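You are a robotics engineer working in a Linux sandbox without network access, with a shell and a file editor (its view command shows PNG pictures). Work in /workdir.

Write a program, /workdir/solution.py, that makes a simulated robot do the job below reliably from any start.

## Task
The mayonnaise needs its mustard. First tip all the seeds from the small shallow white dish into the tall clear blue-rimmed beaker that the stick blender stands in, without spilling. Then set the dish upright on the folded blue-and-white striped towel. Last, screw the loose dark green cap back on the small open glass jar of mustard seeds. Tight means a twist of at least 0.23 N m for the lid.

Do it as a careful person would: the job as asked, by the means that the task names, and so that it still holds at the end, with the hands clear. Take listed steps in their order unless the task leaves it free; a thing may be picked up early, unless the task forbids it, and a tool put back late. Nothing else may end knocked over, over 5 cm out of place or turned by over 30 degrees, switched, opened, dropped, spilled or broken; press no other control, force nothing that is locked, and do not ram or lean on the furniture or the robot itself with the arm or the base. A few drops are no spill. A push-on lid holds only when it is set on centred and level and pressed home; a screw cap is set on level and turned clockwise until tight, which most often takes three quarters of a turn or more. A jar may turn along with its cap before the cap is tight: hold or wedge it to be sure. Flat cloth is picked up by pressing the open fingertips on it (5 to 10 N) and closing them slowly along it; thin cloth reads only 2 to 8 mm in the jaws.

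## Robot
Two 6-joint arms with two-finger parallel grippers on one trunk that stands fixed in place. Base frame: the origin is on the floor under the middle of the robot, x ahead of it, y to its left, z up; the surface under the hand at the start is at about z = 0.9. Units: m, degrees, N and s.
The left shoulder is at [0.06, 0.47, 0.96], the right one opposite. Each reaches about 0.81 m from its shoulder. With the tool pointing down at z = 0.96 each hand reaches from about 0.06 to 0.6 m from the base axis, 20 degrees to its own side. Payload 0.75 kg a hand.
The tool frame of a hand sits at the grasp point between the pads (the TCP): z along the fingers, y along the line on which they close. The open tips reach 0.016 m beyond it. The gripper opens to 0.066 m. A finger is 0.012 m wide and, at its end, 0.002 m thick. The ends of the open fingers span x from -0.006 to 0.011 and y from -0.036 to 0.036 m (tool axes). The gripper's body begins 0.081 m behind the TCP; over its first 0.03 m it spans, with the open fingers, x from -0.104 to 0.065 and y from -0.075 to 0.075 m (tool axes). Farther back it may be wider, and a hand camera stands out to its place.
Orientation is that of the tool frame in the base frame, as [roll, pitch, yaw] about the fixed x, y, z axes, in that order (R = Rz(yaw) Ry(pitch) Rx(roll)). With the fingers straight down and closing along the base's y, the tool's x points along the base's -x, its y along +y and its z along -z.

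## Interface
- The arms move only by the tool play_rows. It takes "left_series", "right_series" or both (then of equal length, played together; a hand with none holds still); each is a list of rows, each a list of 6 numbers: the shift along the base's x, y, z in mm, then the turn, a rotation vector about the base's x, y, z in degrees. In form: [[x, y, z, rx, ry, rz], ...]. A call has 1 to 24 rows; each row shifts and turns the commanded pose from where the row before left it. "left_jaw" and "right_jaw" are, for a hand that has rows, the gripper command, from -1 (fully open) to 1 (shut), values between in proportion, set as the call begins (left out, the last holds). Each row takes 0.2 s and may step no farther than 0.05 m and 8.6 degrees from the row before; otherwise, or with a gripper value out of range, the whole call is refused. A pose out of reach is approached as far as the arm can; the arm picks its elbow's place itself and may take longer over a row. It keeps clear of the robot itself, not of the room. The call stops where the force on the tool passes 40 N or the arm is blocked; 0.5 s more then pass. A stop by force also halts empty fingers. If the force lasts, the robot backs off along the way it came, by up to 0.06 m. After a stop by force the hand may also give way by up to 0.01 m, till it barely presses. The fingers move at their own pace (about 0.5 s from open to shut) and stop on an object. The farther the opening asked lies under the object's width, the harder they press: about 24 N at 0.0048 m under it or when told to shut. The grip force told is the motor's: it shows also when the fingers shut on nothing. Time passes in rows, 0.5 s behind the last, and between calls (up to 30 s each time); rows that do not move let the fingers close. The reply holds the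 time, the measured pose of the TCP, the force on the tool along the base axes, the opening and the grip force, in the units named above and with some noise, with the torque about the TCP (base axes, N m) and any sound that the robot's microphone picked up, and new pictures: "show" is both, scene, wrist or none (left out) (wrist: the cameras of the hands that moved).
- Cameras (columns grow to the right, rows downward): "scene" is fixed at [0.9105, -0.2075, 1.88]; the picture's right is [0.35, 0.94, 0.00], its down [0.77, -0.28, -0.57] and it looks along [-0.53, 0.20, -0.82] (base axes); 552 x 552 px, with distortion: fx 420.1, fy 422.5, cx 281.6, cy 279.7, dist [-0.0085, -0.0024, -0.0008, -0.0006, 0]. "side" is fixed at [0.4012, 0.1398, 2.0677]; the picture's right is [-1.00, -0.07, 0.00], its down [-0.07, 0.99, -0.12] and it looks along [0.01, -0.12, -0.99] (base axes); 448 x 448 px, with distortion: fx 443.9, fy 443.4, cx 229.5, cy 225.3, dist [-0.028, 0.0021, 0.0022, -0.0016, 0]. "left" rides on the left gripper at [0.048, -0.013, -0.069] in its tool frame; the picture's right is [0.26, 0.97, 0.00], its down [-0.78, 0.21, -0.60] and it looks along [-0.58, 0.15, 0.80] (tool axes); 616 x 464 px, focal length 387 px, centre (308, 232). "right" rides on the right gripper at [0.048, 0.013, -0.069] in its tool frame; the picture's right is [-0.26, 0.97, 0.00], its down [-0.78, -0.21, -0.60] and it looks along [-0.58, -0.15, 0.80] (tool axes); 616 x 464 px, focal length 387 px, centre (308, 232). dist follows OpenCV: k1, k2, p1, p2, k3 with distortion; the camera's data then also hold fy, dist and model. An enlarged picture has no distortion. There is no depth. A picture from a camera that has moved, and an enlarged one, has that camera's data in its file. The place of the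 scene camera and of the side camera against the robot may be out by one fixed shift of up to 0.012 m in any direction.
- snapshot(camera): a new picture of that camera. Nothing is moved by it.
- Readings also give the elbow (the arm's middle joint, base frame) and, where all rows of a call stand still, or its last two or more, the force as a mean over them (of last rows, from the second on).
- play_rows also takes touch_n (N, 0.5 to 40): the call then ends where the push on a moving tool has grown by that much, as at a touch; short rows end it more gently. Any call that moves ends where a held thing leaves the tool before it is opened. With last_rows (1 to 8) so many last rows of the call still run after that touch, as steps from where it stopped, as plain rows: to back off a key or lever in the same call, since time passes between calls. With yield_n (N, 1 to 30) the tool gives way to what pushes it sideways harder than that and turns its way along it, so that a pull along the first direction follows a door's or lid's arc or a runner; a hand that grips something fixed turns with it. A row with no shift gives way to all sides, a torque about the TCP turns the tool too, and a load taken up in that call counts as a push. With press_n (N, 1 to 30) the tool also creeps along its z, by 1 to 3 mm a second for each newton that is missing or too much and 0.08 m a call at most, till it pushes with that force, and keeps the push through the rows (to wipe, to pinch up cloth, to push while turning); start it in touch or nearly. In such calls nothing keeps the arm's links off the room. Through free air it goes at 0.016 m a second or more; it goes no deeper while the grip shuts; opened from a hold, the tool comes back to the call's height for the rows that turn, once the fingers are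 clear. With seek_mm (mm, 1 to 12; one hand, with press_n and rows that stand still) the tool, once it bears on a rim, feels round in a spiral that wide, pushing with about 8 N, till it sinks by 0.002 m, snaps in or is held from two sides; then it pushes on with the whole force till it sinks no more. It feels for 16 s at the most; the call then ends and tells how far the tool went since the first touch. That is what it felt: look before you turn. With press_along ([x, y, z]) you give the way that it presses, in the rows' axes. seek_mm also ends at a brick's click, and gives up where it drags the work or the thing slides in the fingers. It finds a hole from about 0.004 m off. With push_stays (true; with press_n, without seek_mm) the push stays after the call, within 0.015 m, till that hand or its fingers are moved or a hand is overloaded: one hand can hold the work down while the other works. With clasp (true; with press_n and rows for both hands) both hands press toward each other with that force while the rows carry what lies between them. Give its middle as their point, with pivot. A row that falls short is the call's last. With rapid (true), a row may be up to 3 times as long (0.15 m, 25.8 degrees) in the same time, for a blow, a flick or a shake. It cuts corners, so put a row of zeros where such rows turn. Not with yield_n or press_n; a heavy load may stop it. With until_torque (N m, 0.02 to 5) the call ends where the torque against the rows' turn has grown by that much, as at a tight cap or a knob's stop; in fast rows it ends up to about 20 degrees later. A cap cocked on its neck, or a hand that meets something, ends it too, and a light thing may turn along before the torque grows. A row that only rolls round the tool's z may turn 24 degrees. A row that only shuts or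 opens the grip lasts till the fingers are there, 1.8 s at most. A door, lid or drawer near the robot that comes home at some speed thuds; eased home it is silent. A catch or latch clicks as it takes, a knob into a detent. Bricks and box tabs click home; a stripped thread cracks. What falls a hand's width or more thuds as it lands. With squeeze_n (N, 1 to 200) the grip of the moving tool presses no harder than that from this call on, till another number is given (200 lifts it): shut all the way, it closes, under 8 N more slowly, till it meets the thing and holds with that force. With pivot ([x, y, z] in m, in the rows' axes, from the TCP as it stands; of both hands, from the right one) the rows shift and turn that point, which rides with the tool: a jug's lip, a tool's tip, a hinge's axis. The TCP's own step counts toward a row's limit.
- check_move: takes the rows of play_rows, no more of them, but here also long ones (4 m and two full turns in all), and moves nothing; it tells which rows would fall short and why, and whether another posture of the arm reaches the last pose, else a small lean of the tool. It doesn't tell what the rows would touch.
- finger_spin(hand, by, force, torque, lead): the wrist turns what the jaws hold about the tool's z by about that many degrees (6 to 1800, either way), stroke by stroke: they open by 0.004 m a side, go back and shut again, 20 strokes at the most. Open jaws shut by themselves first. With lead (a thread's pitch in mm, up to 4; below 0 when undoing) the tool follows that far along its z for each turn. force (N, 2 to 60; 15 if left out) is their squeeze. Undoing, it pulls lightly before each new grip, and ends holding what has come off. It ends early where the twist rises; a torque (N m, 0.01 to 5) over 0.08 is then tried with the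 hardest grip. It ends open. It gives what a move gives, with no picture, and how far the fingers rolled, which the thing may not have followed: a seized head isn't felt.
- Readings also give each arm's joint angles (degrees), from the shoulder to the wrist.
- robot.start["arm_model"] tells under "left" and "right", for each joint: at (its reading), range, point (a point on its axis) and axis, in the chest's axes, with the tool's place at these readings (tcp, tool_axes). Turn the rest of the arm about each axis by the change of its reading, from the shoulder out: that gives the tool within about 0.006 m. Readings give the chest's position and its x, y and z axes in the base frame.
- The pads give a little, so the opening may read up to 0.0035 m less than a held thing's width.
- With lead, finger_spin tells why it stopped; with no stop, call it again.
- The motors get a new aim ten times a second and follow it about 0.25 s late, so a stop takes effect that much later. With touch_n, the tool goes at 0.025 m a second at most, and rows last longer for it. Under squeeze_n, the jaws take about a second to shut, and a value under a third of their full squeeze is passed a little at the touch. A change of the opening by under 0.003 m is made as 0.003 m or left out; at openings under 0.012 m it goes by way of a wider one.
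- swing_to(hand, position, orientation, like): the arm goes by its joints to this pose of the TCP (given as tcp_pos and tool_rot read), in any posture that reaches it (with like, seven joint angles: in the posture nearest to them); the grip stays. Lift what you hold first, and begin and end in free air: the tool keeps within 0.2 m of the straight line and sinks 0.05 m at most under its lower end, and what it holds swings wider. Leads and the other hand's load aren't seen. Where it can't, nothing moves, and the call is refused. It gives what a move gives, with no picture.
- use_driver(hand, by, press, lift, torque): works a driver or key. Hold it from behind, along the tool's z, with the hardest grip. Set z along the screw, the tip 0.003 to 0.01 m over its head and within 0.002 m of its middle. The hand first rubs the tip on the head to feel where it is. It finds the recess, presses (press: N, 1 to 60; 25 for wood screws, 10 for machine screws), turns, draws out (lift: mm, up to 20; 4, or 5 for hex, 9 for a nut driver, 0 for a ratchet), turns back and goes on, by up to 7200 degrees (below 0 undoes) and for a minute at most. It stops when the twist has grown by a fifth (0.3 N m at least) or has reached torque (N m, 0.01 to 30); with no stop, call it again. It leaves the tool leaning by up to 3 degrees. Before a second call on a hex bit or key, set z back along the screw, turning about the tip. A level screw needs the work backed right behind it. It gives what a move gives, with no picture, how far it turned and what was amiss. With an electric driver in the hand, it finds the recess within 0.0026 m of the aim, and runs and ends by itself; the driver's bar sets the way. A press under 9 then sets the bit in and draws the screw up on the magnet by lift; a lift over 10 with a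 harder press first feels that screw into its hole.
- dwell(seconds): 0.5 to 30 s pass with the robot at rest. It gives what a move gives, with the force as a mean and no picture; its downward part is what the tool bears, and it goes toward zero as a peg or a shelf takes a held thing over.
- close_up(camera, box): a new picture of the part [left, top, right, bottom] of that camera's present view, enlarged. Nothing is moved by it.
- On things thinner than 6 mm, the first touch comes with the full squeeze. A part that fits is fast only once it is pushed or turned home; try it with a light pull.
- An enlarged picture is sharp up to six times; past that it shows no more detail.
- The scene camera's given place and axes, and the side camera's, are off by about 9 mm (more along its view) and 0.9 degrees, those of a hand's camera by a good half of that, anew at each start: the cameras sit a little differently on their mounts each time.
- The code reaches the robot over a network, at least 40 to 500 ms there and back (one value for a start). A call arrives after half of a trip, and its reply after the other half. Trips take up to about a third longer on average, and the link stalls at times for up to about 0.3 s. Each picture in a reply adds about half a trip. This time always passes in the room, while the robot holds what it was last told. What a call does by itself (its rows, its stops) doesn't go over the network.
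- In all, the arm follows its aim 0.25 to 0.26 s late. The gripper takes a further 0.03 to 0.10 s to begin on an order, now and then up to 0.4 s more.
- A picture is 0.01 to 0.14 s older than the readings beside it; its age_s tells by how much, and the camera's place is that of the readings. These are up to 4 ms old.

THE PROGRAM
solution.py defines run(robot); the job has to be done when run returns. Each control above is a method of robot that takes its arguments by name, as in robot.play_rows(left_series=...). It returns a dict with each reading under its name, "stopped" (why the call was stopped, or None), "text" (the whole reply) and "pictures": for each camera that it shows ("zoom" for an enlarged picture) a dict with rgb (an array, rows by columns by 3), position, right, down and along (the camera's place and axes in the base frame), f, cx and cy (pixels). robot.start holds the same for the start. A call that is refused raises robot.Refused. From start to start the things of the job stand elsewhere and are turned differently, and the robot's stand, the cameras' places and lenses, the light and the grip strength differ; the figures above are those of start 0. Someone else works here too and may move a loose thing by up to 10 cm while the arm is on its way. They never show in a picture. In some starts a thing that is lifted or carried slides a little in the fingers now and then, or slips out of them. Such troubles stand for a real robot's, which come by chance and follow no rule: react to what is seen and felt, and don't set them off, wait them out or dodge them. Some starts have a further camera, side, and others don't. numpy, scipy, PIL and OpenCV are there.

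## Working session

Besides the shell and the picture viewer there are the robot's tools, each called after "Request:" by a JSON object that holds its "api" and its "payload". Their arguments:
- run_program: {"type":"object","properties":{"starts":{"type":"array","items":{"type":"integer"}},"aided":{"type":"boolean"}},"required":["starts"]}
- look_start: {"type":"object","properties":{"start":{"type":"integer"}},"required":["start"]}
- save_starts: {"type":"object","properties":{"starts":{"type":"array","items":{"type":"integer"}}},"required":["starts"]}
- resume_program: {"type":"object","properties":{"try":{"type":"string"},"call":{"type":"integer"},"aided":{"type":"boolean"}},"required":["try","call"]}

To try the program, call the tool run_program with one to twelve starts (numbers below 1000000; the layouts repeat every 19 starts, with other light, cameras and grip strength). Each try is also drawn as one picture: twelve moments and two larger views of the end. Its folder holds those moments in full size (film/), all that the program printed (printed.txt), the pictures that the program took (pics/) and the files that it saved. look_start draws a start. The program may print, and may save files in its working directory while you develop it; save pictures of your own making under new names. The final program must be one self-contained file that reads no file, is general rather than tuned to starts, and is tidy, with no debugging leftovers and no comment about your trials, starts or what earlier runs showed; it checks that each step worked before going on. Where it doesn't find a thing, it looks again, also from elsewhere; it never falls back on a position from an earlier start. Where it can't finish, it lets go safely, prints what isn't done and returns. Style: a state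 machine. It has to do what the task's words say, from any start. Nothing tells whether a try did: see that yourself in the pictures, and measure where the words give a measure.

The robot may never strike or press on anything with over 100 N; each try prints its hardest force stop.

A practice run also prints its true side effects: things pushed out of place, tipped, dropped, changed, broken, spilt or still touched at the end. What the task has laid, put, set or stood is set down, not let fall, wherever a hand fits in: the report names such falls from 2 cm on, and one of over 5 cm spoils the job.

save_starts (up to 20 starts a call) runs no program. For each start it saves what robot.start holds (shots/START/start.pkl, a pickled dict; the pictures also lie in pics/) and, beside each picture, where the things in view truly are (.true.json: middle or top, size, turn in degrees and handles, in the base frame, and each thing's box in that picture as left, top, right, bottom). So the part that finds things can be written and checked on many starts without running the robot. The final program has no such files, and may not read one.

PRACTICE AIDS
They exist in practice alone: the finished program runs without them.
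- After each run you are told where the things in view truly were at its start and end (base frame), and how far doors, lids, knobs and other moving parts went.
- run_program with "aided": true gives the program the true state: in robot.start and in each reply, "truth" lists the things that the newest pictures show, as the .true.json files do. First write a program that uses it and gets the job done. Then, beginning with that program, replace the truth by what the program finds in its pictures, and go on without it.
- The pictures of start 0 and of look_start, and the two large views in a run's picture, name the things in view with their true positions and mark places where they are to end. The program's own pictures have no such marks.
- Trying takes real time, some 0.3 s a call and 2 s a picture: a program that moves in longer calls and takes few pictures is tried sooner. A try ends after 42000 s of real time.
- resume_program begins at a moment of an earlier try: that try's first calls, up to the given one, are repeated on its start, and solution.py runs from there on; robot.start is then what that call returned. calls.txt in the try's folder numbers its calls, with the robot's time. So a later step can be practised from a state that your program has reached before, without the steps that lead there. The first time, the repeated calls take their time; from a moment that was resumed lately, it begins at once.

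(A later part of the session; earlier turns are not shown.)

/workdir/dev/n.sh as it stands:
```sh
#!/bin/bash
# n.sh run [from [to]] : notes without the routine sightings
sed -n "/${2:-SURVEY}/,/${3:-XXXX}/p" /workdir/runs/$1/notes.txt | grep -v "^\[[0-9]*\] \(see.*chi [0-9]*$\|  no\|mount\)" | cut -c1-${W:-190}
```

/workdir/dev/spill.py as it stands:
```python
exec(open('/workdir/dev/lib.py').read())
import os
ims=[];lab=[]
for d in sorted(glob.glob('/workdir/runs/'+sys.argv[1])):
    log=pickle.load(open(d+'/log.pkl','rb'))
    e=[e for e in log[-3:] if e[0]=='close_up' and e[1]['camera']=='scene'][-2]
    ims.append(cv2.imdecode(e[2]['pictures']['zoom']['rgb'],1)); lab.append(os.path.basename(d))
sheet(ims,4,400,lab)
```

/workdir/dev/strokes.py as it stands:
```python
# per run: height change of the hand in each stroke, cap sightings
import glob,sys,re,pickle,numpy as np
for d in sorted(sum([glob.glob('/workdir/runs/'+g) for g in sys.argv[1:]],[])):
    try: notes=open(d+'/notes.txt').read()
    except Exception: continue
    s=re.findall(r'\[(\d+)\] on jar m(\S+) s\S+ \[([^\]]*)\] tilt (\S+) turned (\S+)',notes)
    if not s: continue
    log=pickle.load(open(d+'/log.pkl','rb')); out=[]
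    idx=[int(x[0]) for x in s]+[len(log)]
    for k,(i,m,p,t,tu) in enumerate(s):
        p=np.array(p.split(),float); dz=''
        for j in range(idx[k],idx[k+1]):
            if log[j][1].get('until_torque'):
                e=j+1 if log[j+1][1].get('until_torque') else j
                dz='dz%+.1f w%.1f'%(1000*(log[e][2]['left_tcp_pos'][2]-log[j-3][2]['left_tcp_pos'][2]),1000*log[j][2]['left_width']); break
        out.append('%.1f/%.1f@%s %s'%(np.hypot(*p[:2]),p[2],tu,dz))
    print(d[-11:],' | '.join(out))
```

Request:
{"api": "run_program", "payload": {"starts": [69,70,71,72,73,74,75,76,77,78,79,80]}}

```text
start 69: the program ran to its end; ended at 511 s after 321 calls; force stops 0; side effects: none; picture: runs/036_start69/film.png
truly, at the start (base frame, m): dish of mustard seeds middle [0.478, 0.093, 0.915], turned -140.0 degrees; blending beaker middle [0.643, 0.228, 0.977], turned -90.0 degrees; folded tea towel middle [0.372, -0.177, 0.908], turned 160.0 degrees; mustard seed jar middle [0.41, -0.01, 0.95], turned 12.0 degrees; lid middle [0.42, 0.2, 0.909], turned -90.0 degrees
truly, at the end (base frame, m): dish of mustard seeds middle [0.376, -0.175, 0.932], turned -152.0 degrees; blending beaker middle [0.643, 0.228, 0.977], turned -90.0 degrees; folded tea towel middle [0.372, -0.177, 0.908], turned 160.0 degrees; mustard seed jar middle [0.41, -0.008, 0.95], turned 13.0 degrees
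truly, parts that move: blender turbo key slides from 0 (shut) to 2 (open) mm: -0 at the start, -0 to -0 on the way, -0 at the end; blender on key slides from 0 (shut) to 2 (open) mm: -0 at the start, -0 to -0 on the way, -0 at the end; speed dial turns from 0 (shut) to 160 (open) degrees: 0 at the start, 0 to 0 on the way, 0 at the end; socket switch turns from -9 (shut) to 9 (open) degrees: 9 at the start, 9 to 9 on the way, 9 at the end
The cap is tightened with 0.36 N m; it has turned by 262 degrees and sunk by 2.6 mm.
Done: tipping all the seeds into the beaker.
Done: setting the dish on the towel.
Done: screwing the cap tight.

start 70: the program ran to its end; ended at 589 s after 310 calls; force stops 0; side effects: none; picture: runs/036_start70/film.png
truly, at the start (base frame, m): dish of mustard seeds middle [0.477, 0.125, 0.915], turned -180.0 degrees; blending beaker middle [0.643, 0.228, 0.977], turned -90.0 degrees; folded tea towel middle [0.339, -0.244, 0.908], turned 174.0 degrees; mustard seed jar middle [0.362, -0.004, 0.95], turned -80.0 degrees; lid middle [0.42, 0.2, 0.909], turned -90.0 degrees; double base unit drawer middle [0.478, -0.337, 0.778], slid to 0.0 (shut 0.0, open 0.475); top drawer middle [0.479, 0.315, 0.78], slid to 0.0 (shut 0.0, open 0.475)
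truly, at the end (base frame, m): dish of mustard seeds middle [0.347, -0.24, 0.932], turned 157.0 degrees; blending beaker middle [0.643, 0.228, 0.977], turned -90.0 degrees; folded tea towel middle [0.339, -0.244, 0.908], turned 174.0 degrees; mustard seed jar middle [0.366, 0.0, 0.95], turned -79.0 degrees; double base unit drawer middle [0.478, -0.337, 0.778], slid to 0.0 (shut 0.0, open 0.475)
truly, parts that move: double base unit drawer slides from 0 (shut) to 475 (open) mm: 0 at the start, 0 to 0 on the way, 0 at the end; top drawer slides from 0 (shut) to 475 (open) mm: 0 at the start, 0 to 0 on the way, 0 at the end; blender turbo key slides from 0 (shut) to 2 (open) mm: -0 at the start, -0 to -0 on the way, -0 at the end; blender on key slides from 0 (shut) to 2 (open) mm: -0 at the start, -0 to -0 on the way, -0 at the end; speed dial turns from 0 (shut) to 160 (open) degrees: 0 at the start, 0 to 0 on the way, 0 at the end; socket switch turns from -9 (shut) to 9 (open) degrees: 9 at the start, 9 to 9 on the way, 9 at the end; second drawer slides from 0 (shut) to 475 (open) mm: 0 at the start, 0 to 0 on the way, 0 at the end; third drawer slides from 0 (shut) to 475 (open) mm: 0 at the start, 0 to 0 on the way, 0 at the end
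PINCH_DISH: the dish has slipped in the fingers
The cap is tightened with 0.43 N m; it has turned by 263 degrees and sunk by 2.7 mm.
Done: tipping all the seeds into the beaker.
Done: setting the dish on the towel.
Done: screwing the cap tight.

start 71: the program ran to its end; ended at 475 s after 249 calls; force stops 0; side effects: none; picture: runs/036_start71/film.png
truly, at the start (base frame, m): dish of mustard seeds middle [0.499, 0.083, 0.915], turned 133.0 degrees; blending beaker middle [0.643, 0.228, 0.977], turned -90.0 degrees; folded tea towel middle [0.411, -0.206, 0.908], turned -94.0 degrees; mustard seed jar middle [0.355, 0.121, 0.95], turned -142.0 degrees; lid middle [0.42, 0.2, 0.909], turned -90.0 degrees; double base unit drawer middle [0.478, -0.337, 0.778], slid to 0.0 (shut 0.0, open 0.475); top drawer middle [0.479, 0.315, 0.78], slid to 0.0 (shut 0.0, open 0.475)
truly, at the end (base frame, m): dish of mustard seeds middle [0.405, -0.203, 0.932], turned 158.0 degrees; blending beaker middle [0.643, 0.228, 0.977], turned -90.0 degrees; folded tea towel middle [0.411, -0.206, 0.908], turned -94.0 degrees; mustard seed jar middle [0.354, 0.122, 0.95], turned -141.0 degrees; lid middle [0.354, 0.122, 0.995], turned 3.0 degrees; top drawer middle [0.479, 0.315, 0.78], slid to 0.0 (shut 0.0, open 0.475)
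truly, parts that move: double base unit drawer slides from 0 (shut) to 475 (open) mm: 0 at the start, 0 to 0 on the way, 0 at the end; top drawer slides from 0 (shut) to 475 (open) mm: 0 at the start, 0 to 0 on the way, 0 at the end; blender turbo key slides from 0 (shut) to 2 (open) mm: -0 at the start, -0 to -0 on the way, -0 at the end; blender on key slides from 0 (shut) to 2 (open) mm: -0 at the start, -0 to -0 on the way, -0 at the end; speed dial turns from 0 (shut) to 160 (open) degrees: 0 at the start, 0 to 0 on the way, 0 at the end; socket switch turns from -9 (shut) to 9 (open) degrees: 9 at the start, 9 to 9 on the way, 9 at the end; second drawer slides from 0 (shut) to 475 (open) mm: 0 at the start, 0 to 0 on the way, 0 at the end
The cap is tightened with 0.36 N m; it has turned by 319 degrees and sunk by 2.6 mm.
Done: tipping all the seeds into the beaker.
Done: setting the dish on the towel.
Done: screwing the cap tight.

start 72: the program ran to its end; ended at 374 s after 200 calls; force stops 0; side effects: none; picture: runs/036_start72/film.png
truly, at the start (base frame, m): dish of mustard seeds middle [0.452, 0.158, 0.915], turned -171.0 degrees; blending beaker middle [0.643, 0.278, 0.977], turned -90.0 degrees; folded tea towel middle [0.341, -0.114, 0.908], turned -62.0 degrees; mustard seed jar middle [0.357, 0.16, 0.95], turned 128.0 degrees; lid middle [0.42, 0.25, 0.909], turned -90.0 degrees; blender turbo key middle [0.695, 0.296, 1.203], slid to -0.0 (shut 0.0, open 0.002); blender shaft middle [0.67, 0.287, 1.0], turned -70.0 degrees; blender on key middle [0.701, 0.298, 1.227], slid to -0.0 (shut 0.0, open 0.002); stick blender middle [0.719, 0.304, 1.171], turned -70.0 degrees; pestle middle [0.63, -0.62, 0.919], turned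 -10.0 degrees
truly, at the end (base frame, m): dish of mustard seeds middle [0.343, -0.114, 0.932], turned -153.0 degrees; blending beaker middle [0.643, 0.278, 0.977], turned -90.0 degrees; folded tea towel middle [0.341, -0.114, 0.908], turned -62.0 degrees; mustard seed jar middle [0.357, 0.16, 0.95], turned 130.0 degrees; lid middle [0.357, 0.16, 0.995], turned 121.0 degrees; blender turbo key middle [0.695, 0.296, 1.203], slid to -0.0 (shut 0.0, open 0.002); blender shaft middle [0.67, 0.287, 1.0], turned -70.0 degrees; blender on key middle [0.701, 0.298, 1.227], slid to -0.0 (shut 0.0, open 0.002); stick blender middle [0.719, 0.304, 1.171], turned -70.0 degrees; pestle middle [0.63, -0.62, 0.919], turned -10.0 degrees
truly, parts that move: blender turbo key slides from 0 (shut) to 2 (open) mm: -0 at the start, -0 to -0 on the way, -0 at the end; blender on key slides from 0 (shut) to 2 (open) mm: -0 at the start, -0 to -0 on the way, -0 at the end; speed dial turns from 0 (shut) to 160 (open) degrees: 0 at the start, 0 to 0 on the way, 0 at the end; socket switch turns from -9 (shut) to 9 (open) degrees: 9 at the start, 9 to 9 on the way, 9 at the end; double base unit drawer slides from 0 (shut) to 475 (open) mm: 0 at the start, 0 to 0 on the way, 0 at the end
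The cap is tightened with 0.37 N m; it has turned by 258 degrees and sunk by 2.6 mm.
Done: tipping all the seeds into the beaker.
Done: setting the dish on the towel.
Done: screwing the cap tight.

start 73: the program ran to its end; ended at 421 s after 257 calls; force stops 0; side effects: none; picture: runs/036_start73/film.png
truly, at the start (base frame, m): dish of mustard seeds middle [0.5, 0.07, 0.915], turned -90.0 degrees; blending beaker middle [0.643, 0.228, 0.977], turned -90.0 degrees; folded tea towel middle [0.333, -0.101, 0.908], turned 21.0 degrees; mustard seed jar middle [0.318, 0.101, 0.95], turned 132.0 degrees; lid middle [0.42, 0.2, 0.909], turned -90.0 degrees; top drawer middle [0.479, 0.315, 0.78], slid to 0.0 (shut 0.0, open 0.475)
truly, at the end (base frame, m): dish of mustard seeds middle [0.331, -0.103, 0.932], turned -107.0 degrees; blending beaker middle [0.643, 0.228, 0.977], turned -90.0 degrees; folded tea towel middle [0.333, -0.101, 0.908], turned 21.0 degrees; mustard seed jar middle [0.318, 0.104, 0.95], turned 132.0 degrees; lid middle [0.318, 0.104, 0.995], turned 106.0 degrees
truly, parts that move: top drawer slides from 0 (shut) to 475 (open) mm: 0 at the start, 0 to 0 on the way, 0 at the end; blender turbo key slides from 0 (shut) to 2 (open) mm: -0 at the start, -0 to -0 on the way, -0 at the end; blender on key slides from 0 (shut) to 2 (open) mm: -0 at the start, -0 to -0 on the way, -0 at the end; speed dial turns from 0 (shut) to 160 (open) degrees: 0 at the start, 0 to 0 on the way, 0 at the end; socket switch turns from -9 (shut) to 9 (open) degrees: 9 at the start, 9 to 9 on the way, 9 at the end; second drawer slides from 0 (shut) to 475 (open) mm: 0 at the start, 0 to 0 on the way, 0 at the end; third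 drawer slides from 0 (shut) to 475 (open) mm: 0 at the start, 0 to 0 on the way, 0 at the end
CARRY_DISH: the dish has slipped in the fingers
The cap is tightened with 0.40 N m; it has turned by 266 degrees and sunk by 2.2 mm.
Done: tipping all the seeds into the beaker.
Done: setting the dish on the towel.
Done: screwing the cap tight.

start 74: the program ran to its end; ended at 352 s after 202 calls; force stops 0; side effects: none; picture: runs/036_start74/film.png
truly, at the start (base frame, m): dish of mustard seeds middle [0.43, 0.161, 0.915], turned 15.0 degrees; blending beaker middle [0.643, 0.278, 0.977], turned -90.0 degrees; folded tea towel middle [0.349, -0.068, 0.908], turned -135.0 degrees; mustard seed jar middle [0.293, 0.157, 0.95], turned 101.0 degrees; lid middle [0.42, 0.25, 0.909], turned -90.0 degrees; top drawer middle [0.479, 0.365, 0.78], slid to 0.0 (shut 0.0, open 0.475); blender turbo key middle [0.695, 0.296, 1.203], slid to -0.0 (shut 0.0, open 0.002); blender shaft middle [0.67, 0.287, 1.0], turned -70.0 degrees; blender on key middle [0.701, 0.298, 1.227], slid to -0.0 (shut 0.0, open 0.002); pestle middle [0.63, -0.62, 0.919], turned -10.0 degrees; stick blender middle [0.719, 0.304, 1.171], turned -70.0 degrees
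truly, at the end (base frame, m): dish of mustard seeds middle [0.348, -0.069, 0.932], turned 49.0 degrees; blending beaker middle [0.643, 0.278, 0.977], turned -90.0 degrees; folded tea towel middle [0.349, -0.069, 0.908], turned -135.0 degrees; mustard seed jar middle [0.297, 0.157, 0.95], turned 101.0 degrees; lid middle [0.297, 0.157, 0.995], turned 53.0 degrees; blender turbo key middle [0.695, 0.296, 1.203], slid to -0.0 (shut 0.0, open 0.002); top drawer middle [0.479, 0.365, 0.78], slid to 0.0 (shut 0.0, open 0.475); blender shaft middle [0.67, 0.287, 1.0], turned -70.0 degrees; blender on key middle [0.701, 0.298, 1.227], slid to -0.0 (shut 0.0, open 0.002); stick blender middle [0.719, 0.304, 1.171], turned -70.0 degrees
truly, parts that move: top drawer slides from 0 (shut) to 475 (open) mm: 0 at the start, 0 to 0 on the way, 0 at the end; blender turbo key slides from 0 (shut) to 2 (open) mm: -0 at the start, -0 to -0 on the way, -0 at the end; blender on key slides from 0 (shut) to 2 (open) mm: -0 at the start, -0 to -0 on the way, -0 at the end; speed dial turns from 0 (shut) to 160 (open) degrees: 0 at the start, 0 to 0 on the way, 0 at the end; socket switch turns from -9 (shut) to 9 (open) degrees: 9 at the start, 9 to 9 on the way, 9 at the end; double base unit drawer slides from 0 (shut) to 475 (open) mm: 0 at the start, 0 to 0 on the way, 0 at the end; second drawer slides from 0 (shut) to 475 (open) mm: 0 at the start, 0 to 0 on the way, 0 at the end
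The cap is tightened with 0.38 N m; it has turned by 276 degrees and sunk by 2.9 mm.
Done: tipping all the seeds into the beaker.
Done: setting the dish on the towel.
Done: screwing the cap tight.

start 75: the program ran to its end; ended at 460 s after 285 calls; force stops 0; side effects: none; picture: runs/036_start75/film.png
truly, at the start (base frame, m): dish of mustard seeds middle [0.464, 0.104, 0.915], turned 76.0 degrees; blending beaker middle [0.643, 0.278, 0.977], turned -90.0 degrees; folded tea towel middle [0.365, -0.128, 0.908], turned 20.0 degrees; mustard seed jar middle [0.368, 0.138, 0.95], turned 143.0 degrees; lid middle [0.42, 0.25, 0.909], turned -90.0 degrees; top drawer middle [0.479, 0.365, 0.78], slid to 0.0 (shut 0.0, open 0.475); blender turbo key middle [0.695, 0.296, 1.203], slid to -0.0 (shut 0.0, open 0.002); blender shaft middle [0.67, 0.287, 1.0], turned -70.0 degrees; pestle middle [0.63, -0.62, 0.919], turned -10.0 degrees; blender on key middle [0.701, 0.298, 1.227], slid to -0.0 (shut 0.0, open 0.002); stick blender middle [0.719, 0.304, 1.171], turned -70.0 degrees
truly, at the end (base frame, m): dish of mustard seeds middle [0.363, -0.125, 0.932], turned 107.0 degrees; blending beaker middle [0.643, 0.278, 0.977], turned -90.0 degrees; folded tea towel middle [0.365, -0.128, 0.908], turned 20.0 degrees; mustard seed jar middle [0.367, 0.138, 0.95], turned 147.0 degrees; lid middle [0.367, 0.138, 0.995], turned 81.0 degrees; blender turbo key middle [0.696, 0.296, 1.203], slid to -0.0 (shut 0.0, open 0.002); blender on key middle [0.701, 0.298, 1.227], slid to -0.0 (shut 0.0, open 0.002); top drawer middle [0.479, 0.365, 0.78], slid to 0.0 (shut 0.0, open 0.475); stick blender middle [0.719, 0.304, 1.171], turned -70.0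 degrees; blender shaft middle [0.67, 0.287, 1.0], turned -70.0 degrees
truly, parts that move: top drawer slides from 0 (shut) to 475 (open) mm: 0 at the start, 0 to 0 on the way, 0 at the end; blender turbo key slides from 0 (shut) to 2 (open) mm: -0 at the start, -0 to -0 on the way, -0 at the end; blender on key slides from 0 (shut) to 2 (open) mm: -0 at the start, -0 to -0 on the way, -0 at the end; speed dial turns from 0 (shut) to 160 (open) degrees: 0 at the start, 0 to 0 on the way, 0 at the end; socket switch turns from -9 (shut) to 9 (open) degrees: 9 at the start, 9 to 9 on the way, 9 at the end; second drawer slides from 0 (shut) to 475 (open) mm: 0 at the start, 0 to 0 on the way, 0 at the end; double base unit drawer slides from 0 (shut) to 475 (open) mm: 0 at the start, 0 to 0 on the way, 0 at the end; third drawer slides from 0 (shut) to 475 (open) mm: 0 at the start, 0 to 0 on the way, 0 at the end
CARRY_DISH: the dish has slipped in the fingers
The cap is tightened with 0.41 N m; it has turned by 265 degrees and sunk by 2.4 mm.
Done: tipping all the seeds into the beaker.
Done: setting the dish on the towel.
Done: screwing the cap tight.

start 76: the program ran to its end; ended at 525 s after 314 calls; force stops 0; side effects: none; picture: runs/036_start76/film.png
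truly, at the start (base frame, m): dish of mustard seeds middle [0.485, 0.097, 0.915], turned 118.0 degrees; blending beaker middle [0.643, 0.228, 0.977], turned -90.0 degrees; folded tea towel middle [0.444, -0.195, 0.908], turned 80.0 degrees; mustard seed jar middle [0.314, 0.012, 0.95], turned 101.0 degrees; lid middle [0.42, 0.2, 0.909], turned -90.0 degrees; double base unit drawer middle [0.478, -0.337, 0.778], slid to 0.0 (shut 0.0, open 0.475); top drawer middle [0.479, 0.315, 0.78], slid to 0.0 (shut 0.0, open 0.475)
truly, at the end (base frame, m): dish of mustard seeds middle [0.447, -0.198, 0.932], turned 114.0 degrees; blending beaker middle [0.643, 0.228, 0.977], turned -90.0 degrees; folded tea towel middle [0.444, -0.195, 0.908], turned 80.0 degrees; mustard seed jar middle [0.316, 0.016, 0.95], turned 103.0 degrees; double base unit drawer middle [0.478, -0.337, 0.778], slid to 0.0 (shut 0.0, open 0.475)
truly, parts that move: double base unit drawer slides from 0 (shut) to 475 (open) mm: 0 at the start, 0 to 0 on the way, 0 at the end; top drawer slides from 0 (shut) to 475 (open) mm: 0 at the start, 0 to 0 on the way, 0 at the end; blender turbo key slides from 0 (shut) to 2 (open) mm: -0 at the start, -0 to -0 on the way, -0 at the end; blender on key slides from 0 (shut) to 2 (open) mm: -0 at the start, -0 to -0 on the way, -0 at the end; speed dial turns from 0 (shut) to 160 (open) degrees: 0 at the start, 0 to 0 on the way, 0 at the end; socket switch turns from -9 (shut) to 9 (open) degrees: 9 at the start, 9 to 9 on the way, 9 at the end; second drawer slides from 0 (shut) to 475 (open) mm: 0 at the start, 0 to 0 on the way, 0 at the end; third drawer slides from 0 (shut) to 475 (open) mm: 0 at the start, 0 to 0 on the way, 0 at the end
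The cap is tightened with 0.37 N m; it has turned by 279 degrees and sunk by 2.9 mm.
Done: tipping all the seeds into the beaker.
Done: setting the dish on the towel.
Done: screwing the cap tight.

start 77: the program ran to its end; ended at 474 s after 300 calls; force stops 0; side effects: none; picture: runs/036_start77/film.png
truly, at the start (base frame, m): dish of mustard seeds middle [0.455, 0.104, 0.915], turned 178.0 degrees; blending beaker middle [0.643, 0.228, 0.977], turned -90.0 degrees; folded tea towel middle [0.482, -0.12, 0.908], turned -8.0 degrees; mustard seed jar middle [0.288, 0.015, 0.95], turned -153.0 degrees; lid middle [0.42, 0.2, 0.909], turned -90.0 degrees; double base unit drawer middle [0.478, -0.337, 0.778], slid to 0.0 (shut 0.0, open 0.475); top drawer middle [0.479, 0.315, 0.78], slid to 0.0 (shut 0.0, open 0.475)
truly, at the end (base frame, m): dish of mustard seeds middle [0.483, -0.115, 0.932], turned 87.0 degrees; blending beaker middle [0.643, 0.228, 0.977], turned -90.0 degrees; folded tea towel middle [0.482, -0.12, 0.908], turned -8.0 degrees; mustard seed jar middle [0.285, 0.046, 0.95], turned -159.0 degrees; double base unit drawer middle [0.478, -0.337, 0.778], slid to 0.0 (shut 0.0, open 0.475)
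truly, parts that move: double base unit drawer slides from 0 (shut) to 475 (open) mm: 0 at the start, 0 to 0 on the way, 0 at the end; top drawer slides from 0 (shut) to 475 (open) mm: 0 at the start, 0 to 0 on the way, 0 at the end; blender turbo key slides from 0 (shut) to 2 (open) mm: -0 at the start, -0 to -0 on the way, -0 at the end; blender on key slides from 0 (shut) to 2 (open) mm: -0 at the start, -0 to -0 on the way, -0 at the end; speed dial turns from 0 (shut) to 160 (open) degrees: 0 at the start, 0 to 0 on the way, 0 at the end; socket switch turns from -9 (shut) to 9 (open) degrees: 9 at the start, 9 to 9 on the way, 9 at the end; second drawer slides from 0 (shut) to 475 (open) mm: 0 at the start, 0 to 0 on the way, 0 at the end; third drawer slides from 0 (shut) to 475 (open) mm: 0 at the start, 0 to 0 on the way, 0 at the end
The cap is tightened with 0.37 N m; it has turned by 302 degrees and sunk by 2.4 mm.
Done: tipping all the seeds into the beaker.
Done: setting the dish on the towel.
Done: screwing the cap tight.

start 78: the program ran to its end; ended at 518 s after 287 calls; force stops 0; side effects: none; picture: runs/036_start78/film.png
truly, at the start (base frame, m): dish of mustard seeds middle [0.464, 0.113, 0.915], turned -144.0 degrees; blending beaker middle [0.643, 0.278, 0.977], turned -90.0 degrees; folded tea towel middle [0.41, -0.136, 0.908], turned -145.0 degrees; mustard seed jar middle [0.338, 0.052, 0.95], turned 164.0 degrees; lid middle [0.42, 0.25, 0.909], turned -90.0 degrees; top drawer middle [0.479, 0.365, 0.78], slid to 0.0 (shut 0.0, open 0.475); blender turbo key middle [0.695, 0.296, 1.203], slid to -0.0 (shut 0.0, open 0.002); blender shaft middle [0.67, 0.287, 1.0], turned -70.0 degrees; blender on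 key middle [0.701, 0.298, 1.227], slid to -0.0 (shut 0.0, open 0.002); pestle middle [0.63, -0.62, 0.919], turned -10.0 degrees; stick blender middle [0.719, 0.304, 1.171], turned -70.0 degrees
truly, at the end (base frame, m): dish of mustard seeds middle [0.404, -0.126, 0.932], turned 123.0 degrees; blending beaker middle [0.643, 0.278, 0.977], turned -91.0 degrees; folded tea towel middle [0.41, -0.136, 0.908], turned -145.0 degrees; mustard seed jar middle [0.33, 0.069, 0.95], turned 165.0 degrees; top drawer middle [0.479, 0.365, 0.78], slid to 0.0 (shut 0.0, open 0.475); lid middle [0.33, 0.069, 0.995], turned -35.0 degrees; blender turbo key middle [0.699, 0.295, 1.202], slid to -0.0 (shut 0.0, open 0.002); pestle middle [0.63, -0.62, 0.919], turned -10.0 degrees; blender shaft middle [0.67, 0.286, 1.0], turned -67.0 degrees; blender on key middle [0.705, 0.297, 1.227], slid to -0.0 (shut 0.0, open 0.002); stick blender middle [0.721, 0.305, 1.17], turned -67.0 degrees
truly, parts that move: top drawer slides from 0 (shut) to 475 (open) mm: 0 at the start, 0 to 0 on the way, 0 at the end; blender turbo key slides from 0 (shut) to 2 (open) mm: -0 at the start, -0 to -0 on the way, -0 at the end; blender on key slides from 0 (shut) to 2 (open) mm: -0 at the start, -0 to -0 on the way, -0 at the end; speed dial turns from 0 (shut) to 160 (open) degrees: 0 at the start, 0 to 0 on the way, 0 at the end; socket switch turns from -9 (shut) to 9 (open) degrees: 9 at the start, 9 to 9 on the way, 9 at the end; second drawer slides from 0 (shut) to 475 (open) mm: 0 at the start, 0 to 0 on the way, 0 at the end; double base unit drawer slides from 0 (shut) to 475 (open) mm: 0 at the start, 0 to 0 on the way, 0 at the end; third drawer slides from 0 (shut) to 475 (open) mm: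 0 at the start, 0 to 0 on the way, 0 at the end
SET_DISH: something is in the way of the left hand
The cap is tightened with 0.39 N m; it has turned by 421 degrees and sunk by 2.9 mm.
Done: tipping all the seeds into the beaker.
Done: setting the dish on the towel.
Done: screwing the cap tight.

start 79: the program ran to its end; ended at 438 s after 259 calls; force stops 0; side effects: none; picture: runs/036_start79/film.png
truly, at the start (base frame, m): dish of mustard seeds middle [0.478, 0.094, 0.915], turned -9.0 degrees; blending beaker middle [0.643, 0.278, 0.977], turned -90.0 degrees; folded tea towel middle [0.337, -0.087, 0.908], turned 43.0 degrees; mustard seed jar middle [0.334, 0.106, 0.95], turned 172.0 degrees; lid middle [0.42, 0.25, 0.909], turned -90.0 degrees; top drawer middle [0.479, 0.365, 0.78], slid to 0.0 (shut 0.0, open 0.475); blender turbo key middle [0.695, 0.296, 1.203], slid to -0.0 (shut 0.0, open 0.002); blender shaft middle [0.67, 0.287, 1.0], turned -70.0 degrees; blender on key middle [0.701, 0.298, 1.227], slid to -0.0 (shut 0.0, open 0.002); stick blender middle [0.719, 0.304, 1.171], turned -70.0 degrees; pestle middle [0.63, -0.62, 0.919], turned -10.0 degrees
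truly, at the end (base frame, m): dish of mustard seeds middle [0.334, -0.086, 0.932], turned 68.0 degrees; blending beaker middle [0.643, 0.278, 0.977], turned -90.0 degrees; folded tea towel middle [0.337, -0.087, 0.908], turned 43.0 degrees; mustard seed jar middle [0.336, 0.106, 0.95], turned 172.0 degrees; lid middle [0.336, 0.106, 0.995], turned 111.0 degrees; blender turbo key middle [0.695, 0.296, 1.203], slid to -0.0 (shut 0.0, open 0.002); top drawer middle [0.479, 0.365, 0.78], slid to 0.0 (shut 0.0, open 0.475); pestle middle [0.63, -0.62, 0.919], turned -10.0 degrees; blender on key middle [0.701, 0.298, 1.227], slid to -0.0 (shut 0.0, open 0.002); blender shaft middle [0.67, 0.287, 1.0], turned -70.0 degrees
truly, parts that move: top drawer slides from 0 (shut) to 475 (open) mm: 0 at the start, 0 to 0 on the way, 0 at the end; blender turbo key slides from 0 (shut) to 2 (open) mm: -0 at the start, -0 to -0 on the way, -0 at the end; blender on key slides from 0 (shut) to 2 (open) mm: -0 at the start, -0 to -0 on the way, -0 at the end; speed dial turns from 0 (shut) to 160 (open) degrees: 0 at the start, 0 to 0 on the way, 0 at the end; socket switch turns from -9 (shut) to 9 (open) degrees: 9 at the start, 9 to 9 on the way, 9 at the end; second drawer slides from 0 (shut) to 475 (open) mm: 0 at the start, 0 to 0 on the way, 0 at the end; double base unit drawer slides from 0 (shut) to 475 (open) mm: 0 at the start, 0 to 0 on the way, 0 at the end; third drawer slides from 0 (shut) to 475 (open) mm: 0 at the start, 0 to 0 on the way, 0 at the end
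PINCH_DISH: the dish has slipped in the fingers
The cap is tightened with 0.38 N m; it has turned by 261 degrees and sunk by 2.6 mm.
Done: tipping all the seeds into the beaker.
Done: setting the dish on the towel.
Done: screwing the cap tight.

start 80: the program ran to its end; ended at 546 s after 328 calls; force stops 0; side effects: none; picture: runs/036_start80/film.png
truly, at the start (base frame, m): dish of mustard seeds middle [0.44, 0.02, 0.915], turned 179.0 degrees; blending beaker middle [0.643, 0.228, 0.977], turned -90.0 degrees; folded tea towel middle [0.401, -0.237, 0.908], turned -152.0 degrees; mustard seed jar middle [0.484, 0.153, 0.95], turned -161.0 degrees; lid middle [0.42, 0.2, 0.909], turned -90.0 degrees; double base unit drawer middle [0.478, -0.337, 0.778], slid to 0.0 (shut 0.0, open 0.475); top drawer middle [0.479, 0.315, 0.78], slid to 0.0 (shut 0.0, open 0.475)
truly, at the end (base frame, m): dish of mustard seeds middle [0.41, -0.235, 0.932], turned 169.0 degrees; blending beaker middle [0.643, 0.228, 0.977], turned -90.0 degrees; folded tea towel middle [0.402, -0.236, 0.908], turned -152.0 degrees; mustard seed jar middle [0.487, 0.155, 0.95], turned -169.0 degrees; lid middle [0.487, 0.155, 0.995], turned 121.0 degrees; double base unit drawer middle [0.478, -0.337, 0.778], slid to 0.0 (shut 0.0, open 0.475)
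truly, parts that move: double base unit drawer slides from 0 (shut) to 475 (open) mm: 0 at the start, 0 to 0 on the way, 0 at the end; top drawer slides from 0 (shut) to 475 (open) mm: 0 at the start, 0 to 0 on the way, 0 at the end; blender turbo key slides from 0 (shut) to 2 (open) mm: -0 at the start, -0 to -0 on the way, -0 at the end; blender on key slides from 0 (shut) to 2 (open) mm: -0 at the start, -0 to -0 on the way, -0 at the end; speed dial turns from 0 (shut) to 160 (open) degrees: 0 at the start, 0 to 0 on the way, 0 at the end; socket switch turns from -9 (shut) to 9 (open) degrees: 9 at the start, 9 to 9 on the way, 9 at the end; second drawer slides from 0 (shut) to 475 (open) mm: 0 at the start, 0 to 0 on the way, 0 at the end; third drawer slides from 0 (shut) to 475 (open) mm: 0 at the start, 0 to 0 on the way, 0 at the end
The cap is tightened with 0.40 N m; it has turned by 260 degrees and sunk by 3.3 mm.
Done: tipping all the seeds into the beaker.
Done: setting the dish on the towel.
Done: screwing the cap tight.
```

```bash
cd /workdir; dev/n.sh 036_start78 PINCH_DISH HOLD_JAR | head -40 | cut -c1-150; python dev/strokes.py '036*' '033*' | cut -c1-200
```

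```text
[30] ===== PINCH_DISH t 31.800
[36] line up dish
[51] held dish m0.95 s0.72 w9.7 F14 tip 3 [0.458 0.114 0.936] tilt 3 | 
[51] ===== CARRY_DISH t 69.900
[55] held dish m0.87 s0.72 w9.7 F14 tip 4 [0.456 0.112 1.108] tilt 3 | 
[57] held dish m0.90 s0.66 w9.7 F15 tip 9 [0.563 0.239 1.106] tilt 7 | 
[60] ===== CARRY_DISH t 79.700
[64] held dish m0.89 s0.71 w9.7 F14 tip 4 [0.556 0.246 1.095] tilt 7 | 
[67] ===== CARRY_DISH t 87.300
[71] held dish m0.77 s0.72 w9.7 F14 tip 4 [0.591 0.35  1.087] tilt 1 | 
[74] ===== POUR t 93.800
[76] held dish m0.79 s0.71 w9.7 F15 tip 5 [0.64  0.331 1.099] tilt 51 | 
[80] held dish m0.87 s0.72 w9.5 F14 tip 3 [0.595 0.351 1.088] tilt 2 | 
[81] seeds left 0.000
[81] ===== SET_DISH t 115.500
[82] held dish m0.86 s0.72 w9.5 F14 tip 4 [0.593 0.352 1.089] tilt 2 | 
[88] PRINT SET_DISH: something is in the way of the left hand
[88] ===== RECOVER t 130.900
[90] held dish m0.93 s0.72 w9.5 F14 tip 5 [ 0.402 -0.124  0.97 ] tilt 2 | 
[92] held dish m0.86 s0.71 w9.5 F14 tip 5 [0.408 0.42  0.955] tilt 2 | 
[100] ===== PINCH_DISH t 159.100
[106] line up dish
[116] held dish m0.97 s0.62 w10.8 F11 tip 5 [0.401 0.413 0.938] tilt 6 | 
[116] ===== SET_DISH t 187.300
[117] held dish m0.98 s0.63 w10.8 F11 tip 6 [0.401 0.413 0.938] tilt 6 | 
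[122] windup left 15
[123] held dish m0.95 s0.64 w10.8 F12 tip 6 [ 0.405 -0.13   0.974] tilt 1 | 
[129] ===== CHECK_DISH t 212.200
[135] ===== HOLD_JAR t 229.700
033_start59 0.3/88.5@0 dz-0.8 w38.0 | 0.4/87.9@120 dz-1.3 w37.2 | 0.5/87.5@240 dz-0.2 w37.6 | 0.3/88.7@266 
033_start60 0.8/88.7@0 dz-0.4 w37.6 | 0.6/87.9@119 dz-0.9 w37.2 | 0.7/88.1@239 dz-0.1 w38.0 | 0.1/88.8@254 
033_start61 0.6/88.2@0 dz-1.1 w37.2 | 1.0/88.0@120 dz-0.9 w37.4 | 1.0/87.8@240 dz+0.3 w37.7 | 1.3/89.0@251 
033_start63 1.0/89.8@0 dz-1.1 w37.3 | 0.1/87.4@120 dz-1.6 w38.0 | 1.9/87.8@241 dz+0.0 w38.0 | 0.9/88.8@254 
033_start64 1.0/87.3@0 dz-1.3 w37.2 | 1.0/88.0@120 dz-1.5 w37.9 | 0.8/87.8@240 dz-0.3 w37.9 | 0.4/88.6@268 
033_start65 0.7/88.8@0 dz-1.2 w37.8 | 0.2/88.2@119 dz-1.4 w37.8 | 0.4/87.8@239 dz-0.2 w38.1 | 0.8/88.7@253 
033_start66 0.3/88.7@0 dz-1.2 w37.7 | 0.5/87.9@120 dz-1.0 w37.7 | 3.1/87.7@240 dz-0.3 w37.4 | 0.1/88.9@273 
033_start67 0.2/89.0@0 dz-1.0 w37.2 | 0.4/87.4@120 dz-0.3 w37.9 | 1.0/88.4@240 dz+0.0 w37.8 | 1.1/88.4@251 
033_start68 0.3/89.7@0 dz-1.1 w38.0 | 1.6/87.8@119 dz-1.5 w37.4 | 5.3/88.5@238 dz+0.0 w38.5 | 1.5/89.1@238 
036_start69 0.8/89.0@0 dz-1.5 w37.2 | 1.7/87.6@120 dz-1.2 w37.7 | 0.1/87.9@240 dz-0.1 w37.7 | 1.0/88.9@252 
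036_start70 0.4/88.8@0 dz-1.0 w37.4 | 0.9/87.6@120 dz-0.6 w38.4 | 0.9/87.7@240 dz-0.1 w38.2 | 0.5/88.9@252 
036_start71 0.9/89.8@0 dz-0.6 w38.1 | 1.0/88.4@120 dz-1.3 w37.2 | 0.6/87.9@239 dz-0.9 w38.1 | 0.5/88.1@311 
036_start72 0.4/87.9@0 dz-1.3 w37.3 | 1.3/87.9@120 dz-1.0 w37.6 | 0.4/87.7@240 dz+0.4 w38.1 | 0.5/88.9@251 
036_start73 0.4/89.4@0 dz-1.0 w38.0 | 0.9/87.9@120 dz-0.8 w37.3 | 0.8/87.8@240 dz+0.7 w37.7 | 0.6/89.2@252 
036_start74 0.5/89.1@0 dz-1.2 w37.8 | 2.4/87.9@120 dz-1.2 w37.8 | 0.6/87.5@240 dz-0.3 w37.2 | 0.6/88.7@264 
036_start75 1.2/89.1@0 dz-0.7 w38.2 | 1.6/88.0@120 dz-1.6 w37.8 | 0.3/87.7@239 dz-0.1 w37.4 | 0.8/88.9@254 
036_start76 0.7/89.6@0 dz-1.3 w38.0 | 0.2/87.9@120 dz-1.1 w37.7 | 0.5/87.5@240 dz-0.1 w37.7 | 0.1/88.8@266 
036_start77 0.3/88.7@0 dz-0.8 w38.1 | 0.9/88.2@120 dz-1.2 w37.4 | 2.6/87.8@240 dz-0.8 w37.6 | 0.1/88.7@290 
036_start78 0.6/89.6@0 dz+2.8 w38.3 | 0.9/89.0@120 dz-0.6 w38.3 | 1.1/88.1@241 dz-1.2 w37.4 | 0.1/87.5@361 dz-0.5 w37.4 | 0.2/88.4@411 
036_start79 0.1/88.7@0 dz-0.9 w37.4 | 0.7/87.9@119 dz-0.2 w38.1 | 0.4/87.4@239 dz-0.1 w38.1 | 0.7/89.1@253 
036_start80 0.2/88.4@0 dz-0.6 w37.4 | 1.1/87.9@120 dz-1.0 w38.0 | 0.2/87.7@240 dz+0.3 w38.0 | 0.4/88.1@251 
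```

```bash
cd /workdir; python dev/calls.py 036_start78 left 56 89 | cut -c1-150; grep "beaker" runs/036_start78/notes.txt | head -12; sed -n '/^def ways_to_pour/,/^def way_to_set_down/p' src/75_plans.py; sed -n '/^def tilting_poses/,/^def ways_to_pour/p;/^def level_carry/,/^$/p' src/75_plans.py | head -50; sed -n 5,30p src/40_finders.py
```

```text
56 14 [116.  99.  -7.  -1.  -1.  38.] -> [0.5274, 0.2241, 1.1075] [ -27.    9.   78.   -2.   55. -132.] F [-15.   7.  -8.] w 0.0097 
63 17 [-18.  31. -17.   5.  -4. -32.] -> [0.5109, 0.2542, 1.0935] [-16.   7.  84. -28.  60. -80.] F [-15.   3.  -7.] w 0.0097 
70 12 [36. 95. -7.  1.  7. 13.] -> [0.5467, 0.3495, 1.0898] [ -5.  10.  78. -26.  67. -85.] F [-2. -1.  4.] w 0.0097 
75 17 [ 49. -29.  17.  51. -11.   1.] -> [0.5974, 0.3244, 1.1036] [ -26.   26.   54.   33.   79. -100.] F [-11.   5.  -3.] w 0.0097 
77 24 [ -7. -35.   9.  49. -10.   0.] -> [0.591, 0.2879, 1.1136] [ -40.   35.   59.   80.   88. -102.] F [-5.  6.  2.] w 0.0097 
78 13 [ -2. -10.  -2.  14.  -3.  -0.] -> [0.5889, 0.2769, 1.1121] [ -41.   38.   62.   92.   91. -101.] F [1. 0. 4.] w 0.0097 
79 23 [ -39.   74.  -21. -113.   23.   -4.] -> [0.5495, 0.3508, 1.0904] [ -5.  11.  77. -24.  67. -88.] F [ 2. -1.  3.] w 0.0095 
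84 24 [-187. -456. -109.    2.   -1.  -31.] -> [0.3624, -0.1012, 0.9822] [ -59.   39.   52.  -14.   55. -111.] F [ 3. -2.  5.] w 0.0095 
85 5 [-1. -2. -6.  0.  1. -0.] -> [0.3615, -0.1036, 0.9709] [ -59.   41.   51.  -14.   56. -111.] F [-14.  22.  -6.] w 0.0095 
86 5 [ 0.  2. 21. -2. -1.  0.] -> [0.3626, -0.1034, 0.9688] [ -59.   41.   52.  -14.   56. -111.] F [ 15. -24.   2.] w 0.0095 
87 6 [-0.  1.  9. -1. -0.  0.] -> [0.3627, -0.1038, 0.9712] [ -59.   41.   51.  -14.   56. -111.] F [ 0. -1. -8.] w 0.0095 
88 6 [ -0.  -2. -20.   2.   1.  -0.] -> [0.3625, -0.1042, 0.9752] [ -59.   41.   51.  -14.   56. -111.] F [-11.  20.  -6.] w 0.0095 
89 4 [0. 0. 0. 0. 0. 0.] -> [0.3624, -0.1044, 0.9754] [ -59.   41.   50.  -14.   56. -111.] F [-9. 15. -6.] w 0.0095 
[20] see beaker scene m0.78 s1.00 c0.71 [0.641 0.265 0.903] chi 0
[22] see beaker side m0.85 s1.00 c0.52 [0.641 0.264 0.903] chi 2
[26] see beaker left m0.83 s1.00 c0.17 [0.642 0.271 0.901] chi 7
[53] see beaker scene m0.81 s1.00 c0.72 [0.645 0.276 0.901] chi 1
[58]   no beaker left m0.91 s0.14 c0.83 [0.645 0.274 0.9  ] 
[60] see beaker scene m0.73 s1.00 c0.67 [0.645 0.275 0.901] chi 1
[62] see beaker scene m0.72 s1.00 c0.67 [0.645 0.275 0.901] chi 1
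[65]   no beaker left m0.17 s0.15 c0.10 [0.645 0.275 0.901] 
[67] see beaker scene m0.80 s1.00 c0.76 [0.645 0.275 0.901] chi 0
[69] see beaker scene m0.80 s1.00 c0.77 [0.645 0.275 0.901] chi 0
[72]   no beaker left m0.67 s0.15 c0.59 [0.644 0.275 0.901] 
[74] see beaker scene m0.79 s1.00 c0.79 [0.645 0.275 0.901] chi 0
def ways_to_pour(world, room, in_hand):
    """Joint paths from level to tipped out, each with its cost, best first. The dish may veer as it tilts."""
    def rated(lip, azimuth, rise, share):
        q = postures(room.hand, pouring(world, lip, azimuth, FULL_TILT * share, rise) @ inverse(in_hand))[0]
        return q, room.cost(q) + 50 * rise + ramp(np.abs(lip), 70, 110)

    lips, rises, shares = np.arange(-110.0, 111, 10), np.array([0.018, 0.03]), np.linspace(0, 1, 9)
    _, table = rated(*np.meshgrid(lips, ALL_ROUND, rises, shares, indexing="ij"))
    veers = np.array(list(itertools.product(range(-6, 7, 2), repeat=2)))
    cost = np.array([np.max([np.roll(table[..., k], np.round(veer * (0.75 - share)).astype(int), (0, 1))
                             for k, share in enumerate(shares)], axis=0) + 0.04 * norm(veer) for veer in veers])
    ways, shares = [], np.linspace(0, 1, 30)
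    for veer, lip, azimuth, rise in ranked(cost, 30):
        angles = np.c_[[lips[lip], ALL_ROUND[azimuth]]] + 10 * np.outer(veers[veer], shares - 0.75)
        q, costs = rated(*angles, rises[rise], shares)
        if np.isfinite(costs).all() and np.abs(np.diff(q, axis=0)).max() < 12:
            ways.append((costs.max() + 0.04 * norm(veers[veer]), q))
    return sorted(ways, key=lambda way: way[0])[:8]


def level_carry(room, in_hand, start, goal):
    """A joint path between two postures on which the held thing stays upright; None if there is none."""
    now, last = tool_pose(room.hand, np.array([start, goal])) @ in_hand
    first = upright(now, now[:3, 3])
    height = max(first[2, 3], last[2, 3]) + 0.01
    for inward, early in itertools.product((0.0, 0.04, 0.1), (0.0, 0.5)):
        over = nudged(first, np.r_[inward * unit(SHOULDER[room.hand] - first[:3, 3]),
                                   early * change_between(first, last)[3:]])
        over[2, 3] = height
        frames = straight(now, over, 0.012, 4.0) + straight(over, last, 0.012, 4.0)
        path = joint_path(room.hand, start, frames @ inverse(in_hand))
        if path is not None and np.abs(path[-1] - goal).max() < 1:
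            gaps = room.clearance(path)
            if gaps.min() > min(gaps[0] - 0.001, 0.01):
                return path
    return None


def ways_to_pinch(room, place, grip, start):
    """Postures that pinch the dish standing there with this grip, each with its cost, best first."""
    heights = np.array([0.0, 0.02, 0.05])[:, None] * UP
    q = postures(room.hand, pose(place + heights, about(2, ALL_ROUND)[:, None]) @ grip)[0]
    q[np.abs(np.diff(q, axis=1)).max((1, 2)) > 40] = np.nan
    cost = room.cost(q).max(-1) + 0.3 * detour(q[:, 0], start)
    return [(cost[i], q[i][0]) for i in ranked(cost, 10)]


def way_to_set_down(room, places, in_hand, start):
def level_carry(room, in_hand, start, goal):
    """A joint path between two postures on which the held thing stays upright; None if there is none."""
    now, last = tool_pose(room.hand, np.array([start, goal])) @ in_hand
    first = upright(now, now[:3, 3])
    height = max(first[2, 3], last[2, 3]) + 0.01
    for inward, early in itertools.product((0.0, 0.04, 0.1), (0.0, 0.5)):
        over = nudged(first, np.r_[inward * unit(SHOULDER[room.hand] - first[:3, 3]),
                                   early * change_between(first, last)[3:]])
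        over[2, 3] = height
        frames = straight(now, over, 0.012, 4.0) + straight(over, last, 0.012, 4.0)
        path = joint_path(room.hand, start, frames @ inverse(in_hand))
        if path is not None and np.abs(path[-1] - goal).max() < 1:
            gaps = room.clearance(path)
            if gaps.min() > min(gaps[0] - 0.001, 0.01):
                return path
    return None

PLAN_STEP = 0.002
PLAN = np.stack(np.meshgrid(np.arange(0.15, 0.95, PLAN_STEP), np.arange(-0.62, 0.66, PLAN_STEP)), -1)
TOWEL_SIDE, TOWEL_HEIGHT = 0.161, 0.016
# The blender leans out over the beaker's rim: (distance from the beaker's axis, height, radius).
BLENDER = np.array([(0.040, 0.15, 0.009), (0.044, 0.165, 0.009)]
                   + [(0.058 + 0.25 * (z - 0.19), z, 0.031) for z in np.arange(0.19, 0.37, 0.02)])


def ramp(values, low, high):
    return np.clip((values - low) / (high - low), 0, 1).astype(np.float32)


def telltale(view, name):
    """From 0 to 1 for each pixel: how much it has the colour that gives the thing away."""
    level = view.grey + 0.3
    if name == "cap":
        return ramp(view.teal / level, 0.04, 0.12)
    if name == "jar":
        return ramp(view.amber / level, 0.12, 0.25)
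    if name == "dish":
        tinted = np.maximum(np.maximum(view.teal, view.blue), 0.5 * view.amber) / level
        return ramp(blurred(view.grey, 0.8), 0.68, 0.52) * ramp(blurred(tinted, 1.5), 0.15, 0.09)
    if name == "beaker":
        return ramp(view.blue / level, 0.015, 0.1)
    return ramp(view.blue / level, 0.08, 0.18)
```

```bash
cd /workdir && ls src dev | head -80 && wc -l src/*.py && diff -rq src dev/src_036; python dev/spill.py '036*' | tail -20
```

```text
dev:
base.py
build.sh
calls.py
cams.pkl
e1.py
e10.py
e11.py
e12.py
e13.py
e14.py
e15.py
e16.py
e2.py
e3.py
e4.py
e5.py
e6.py
e7.py
e8.py
e9.py
ed.py
fits.py
fric.pkl
grip.py
helds.pkl
inhand.pkl
inhand_a.pkl
jars.pkl
kin.py
last_good.py
lib.py
lint.py
lst.py
m.png
m0.png
m1.png
m_beaker.png
m_cap.png
m_dish.png
m_jar.png
main.py
mont.py
mouths.pkl
n.sh
ov.py
ovs.py
p1.py
p2.py
p3.py
p4.py
p5.py
p6.py
p7.py
p8.py
resume.py
show.py
slide.py
slides.py
spill.py
src_033
src_036
stop_at.py
strokes.py
t1.py
t10.py
t11.py
t2.py
t20.py
t21.py
t22.py
t23.py
t24.py
t25.py
t26.py
t27.py
t28.py
t29.py
t3.py
t4.py
   110 src/10_geometry.py
    97 src/15_kinematics.py
   101 src/20_view.py
   242 src/30_outline.py
    58 src/35_handcam.py
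   148 src/40_finders.py
   136 src/50_world.py
    96 src/60_room.py
   220 src/65_arm.py
   182 src/70_eyes.py
   170 src/75_plans.py
   677 src/80_job.py
  2237 total
```

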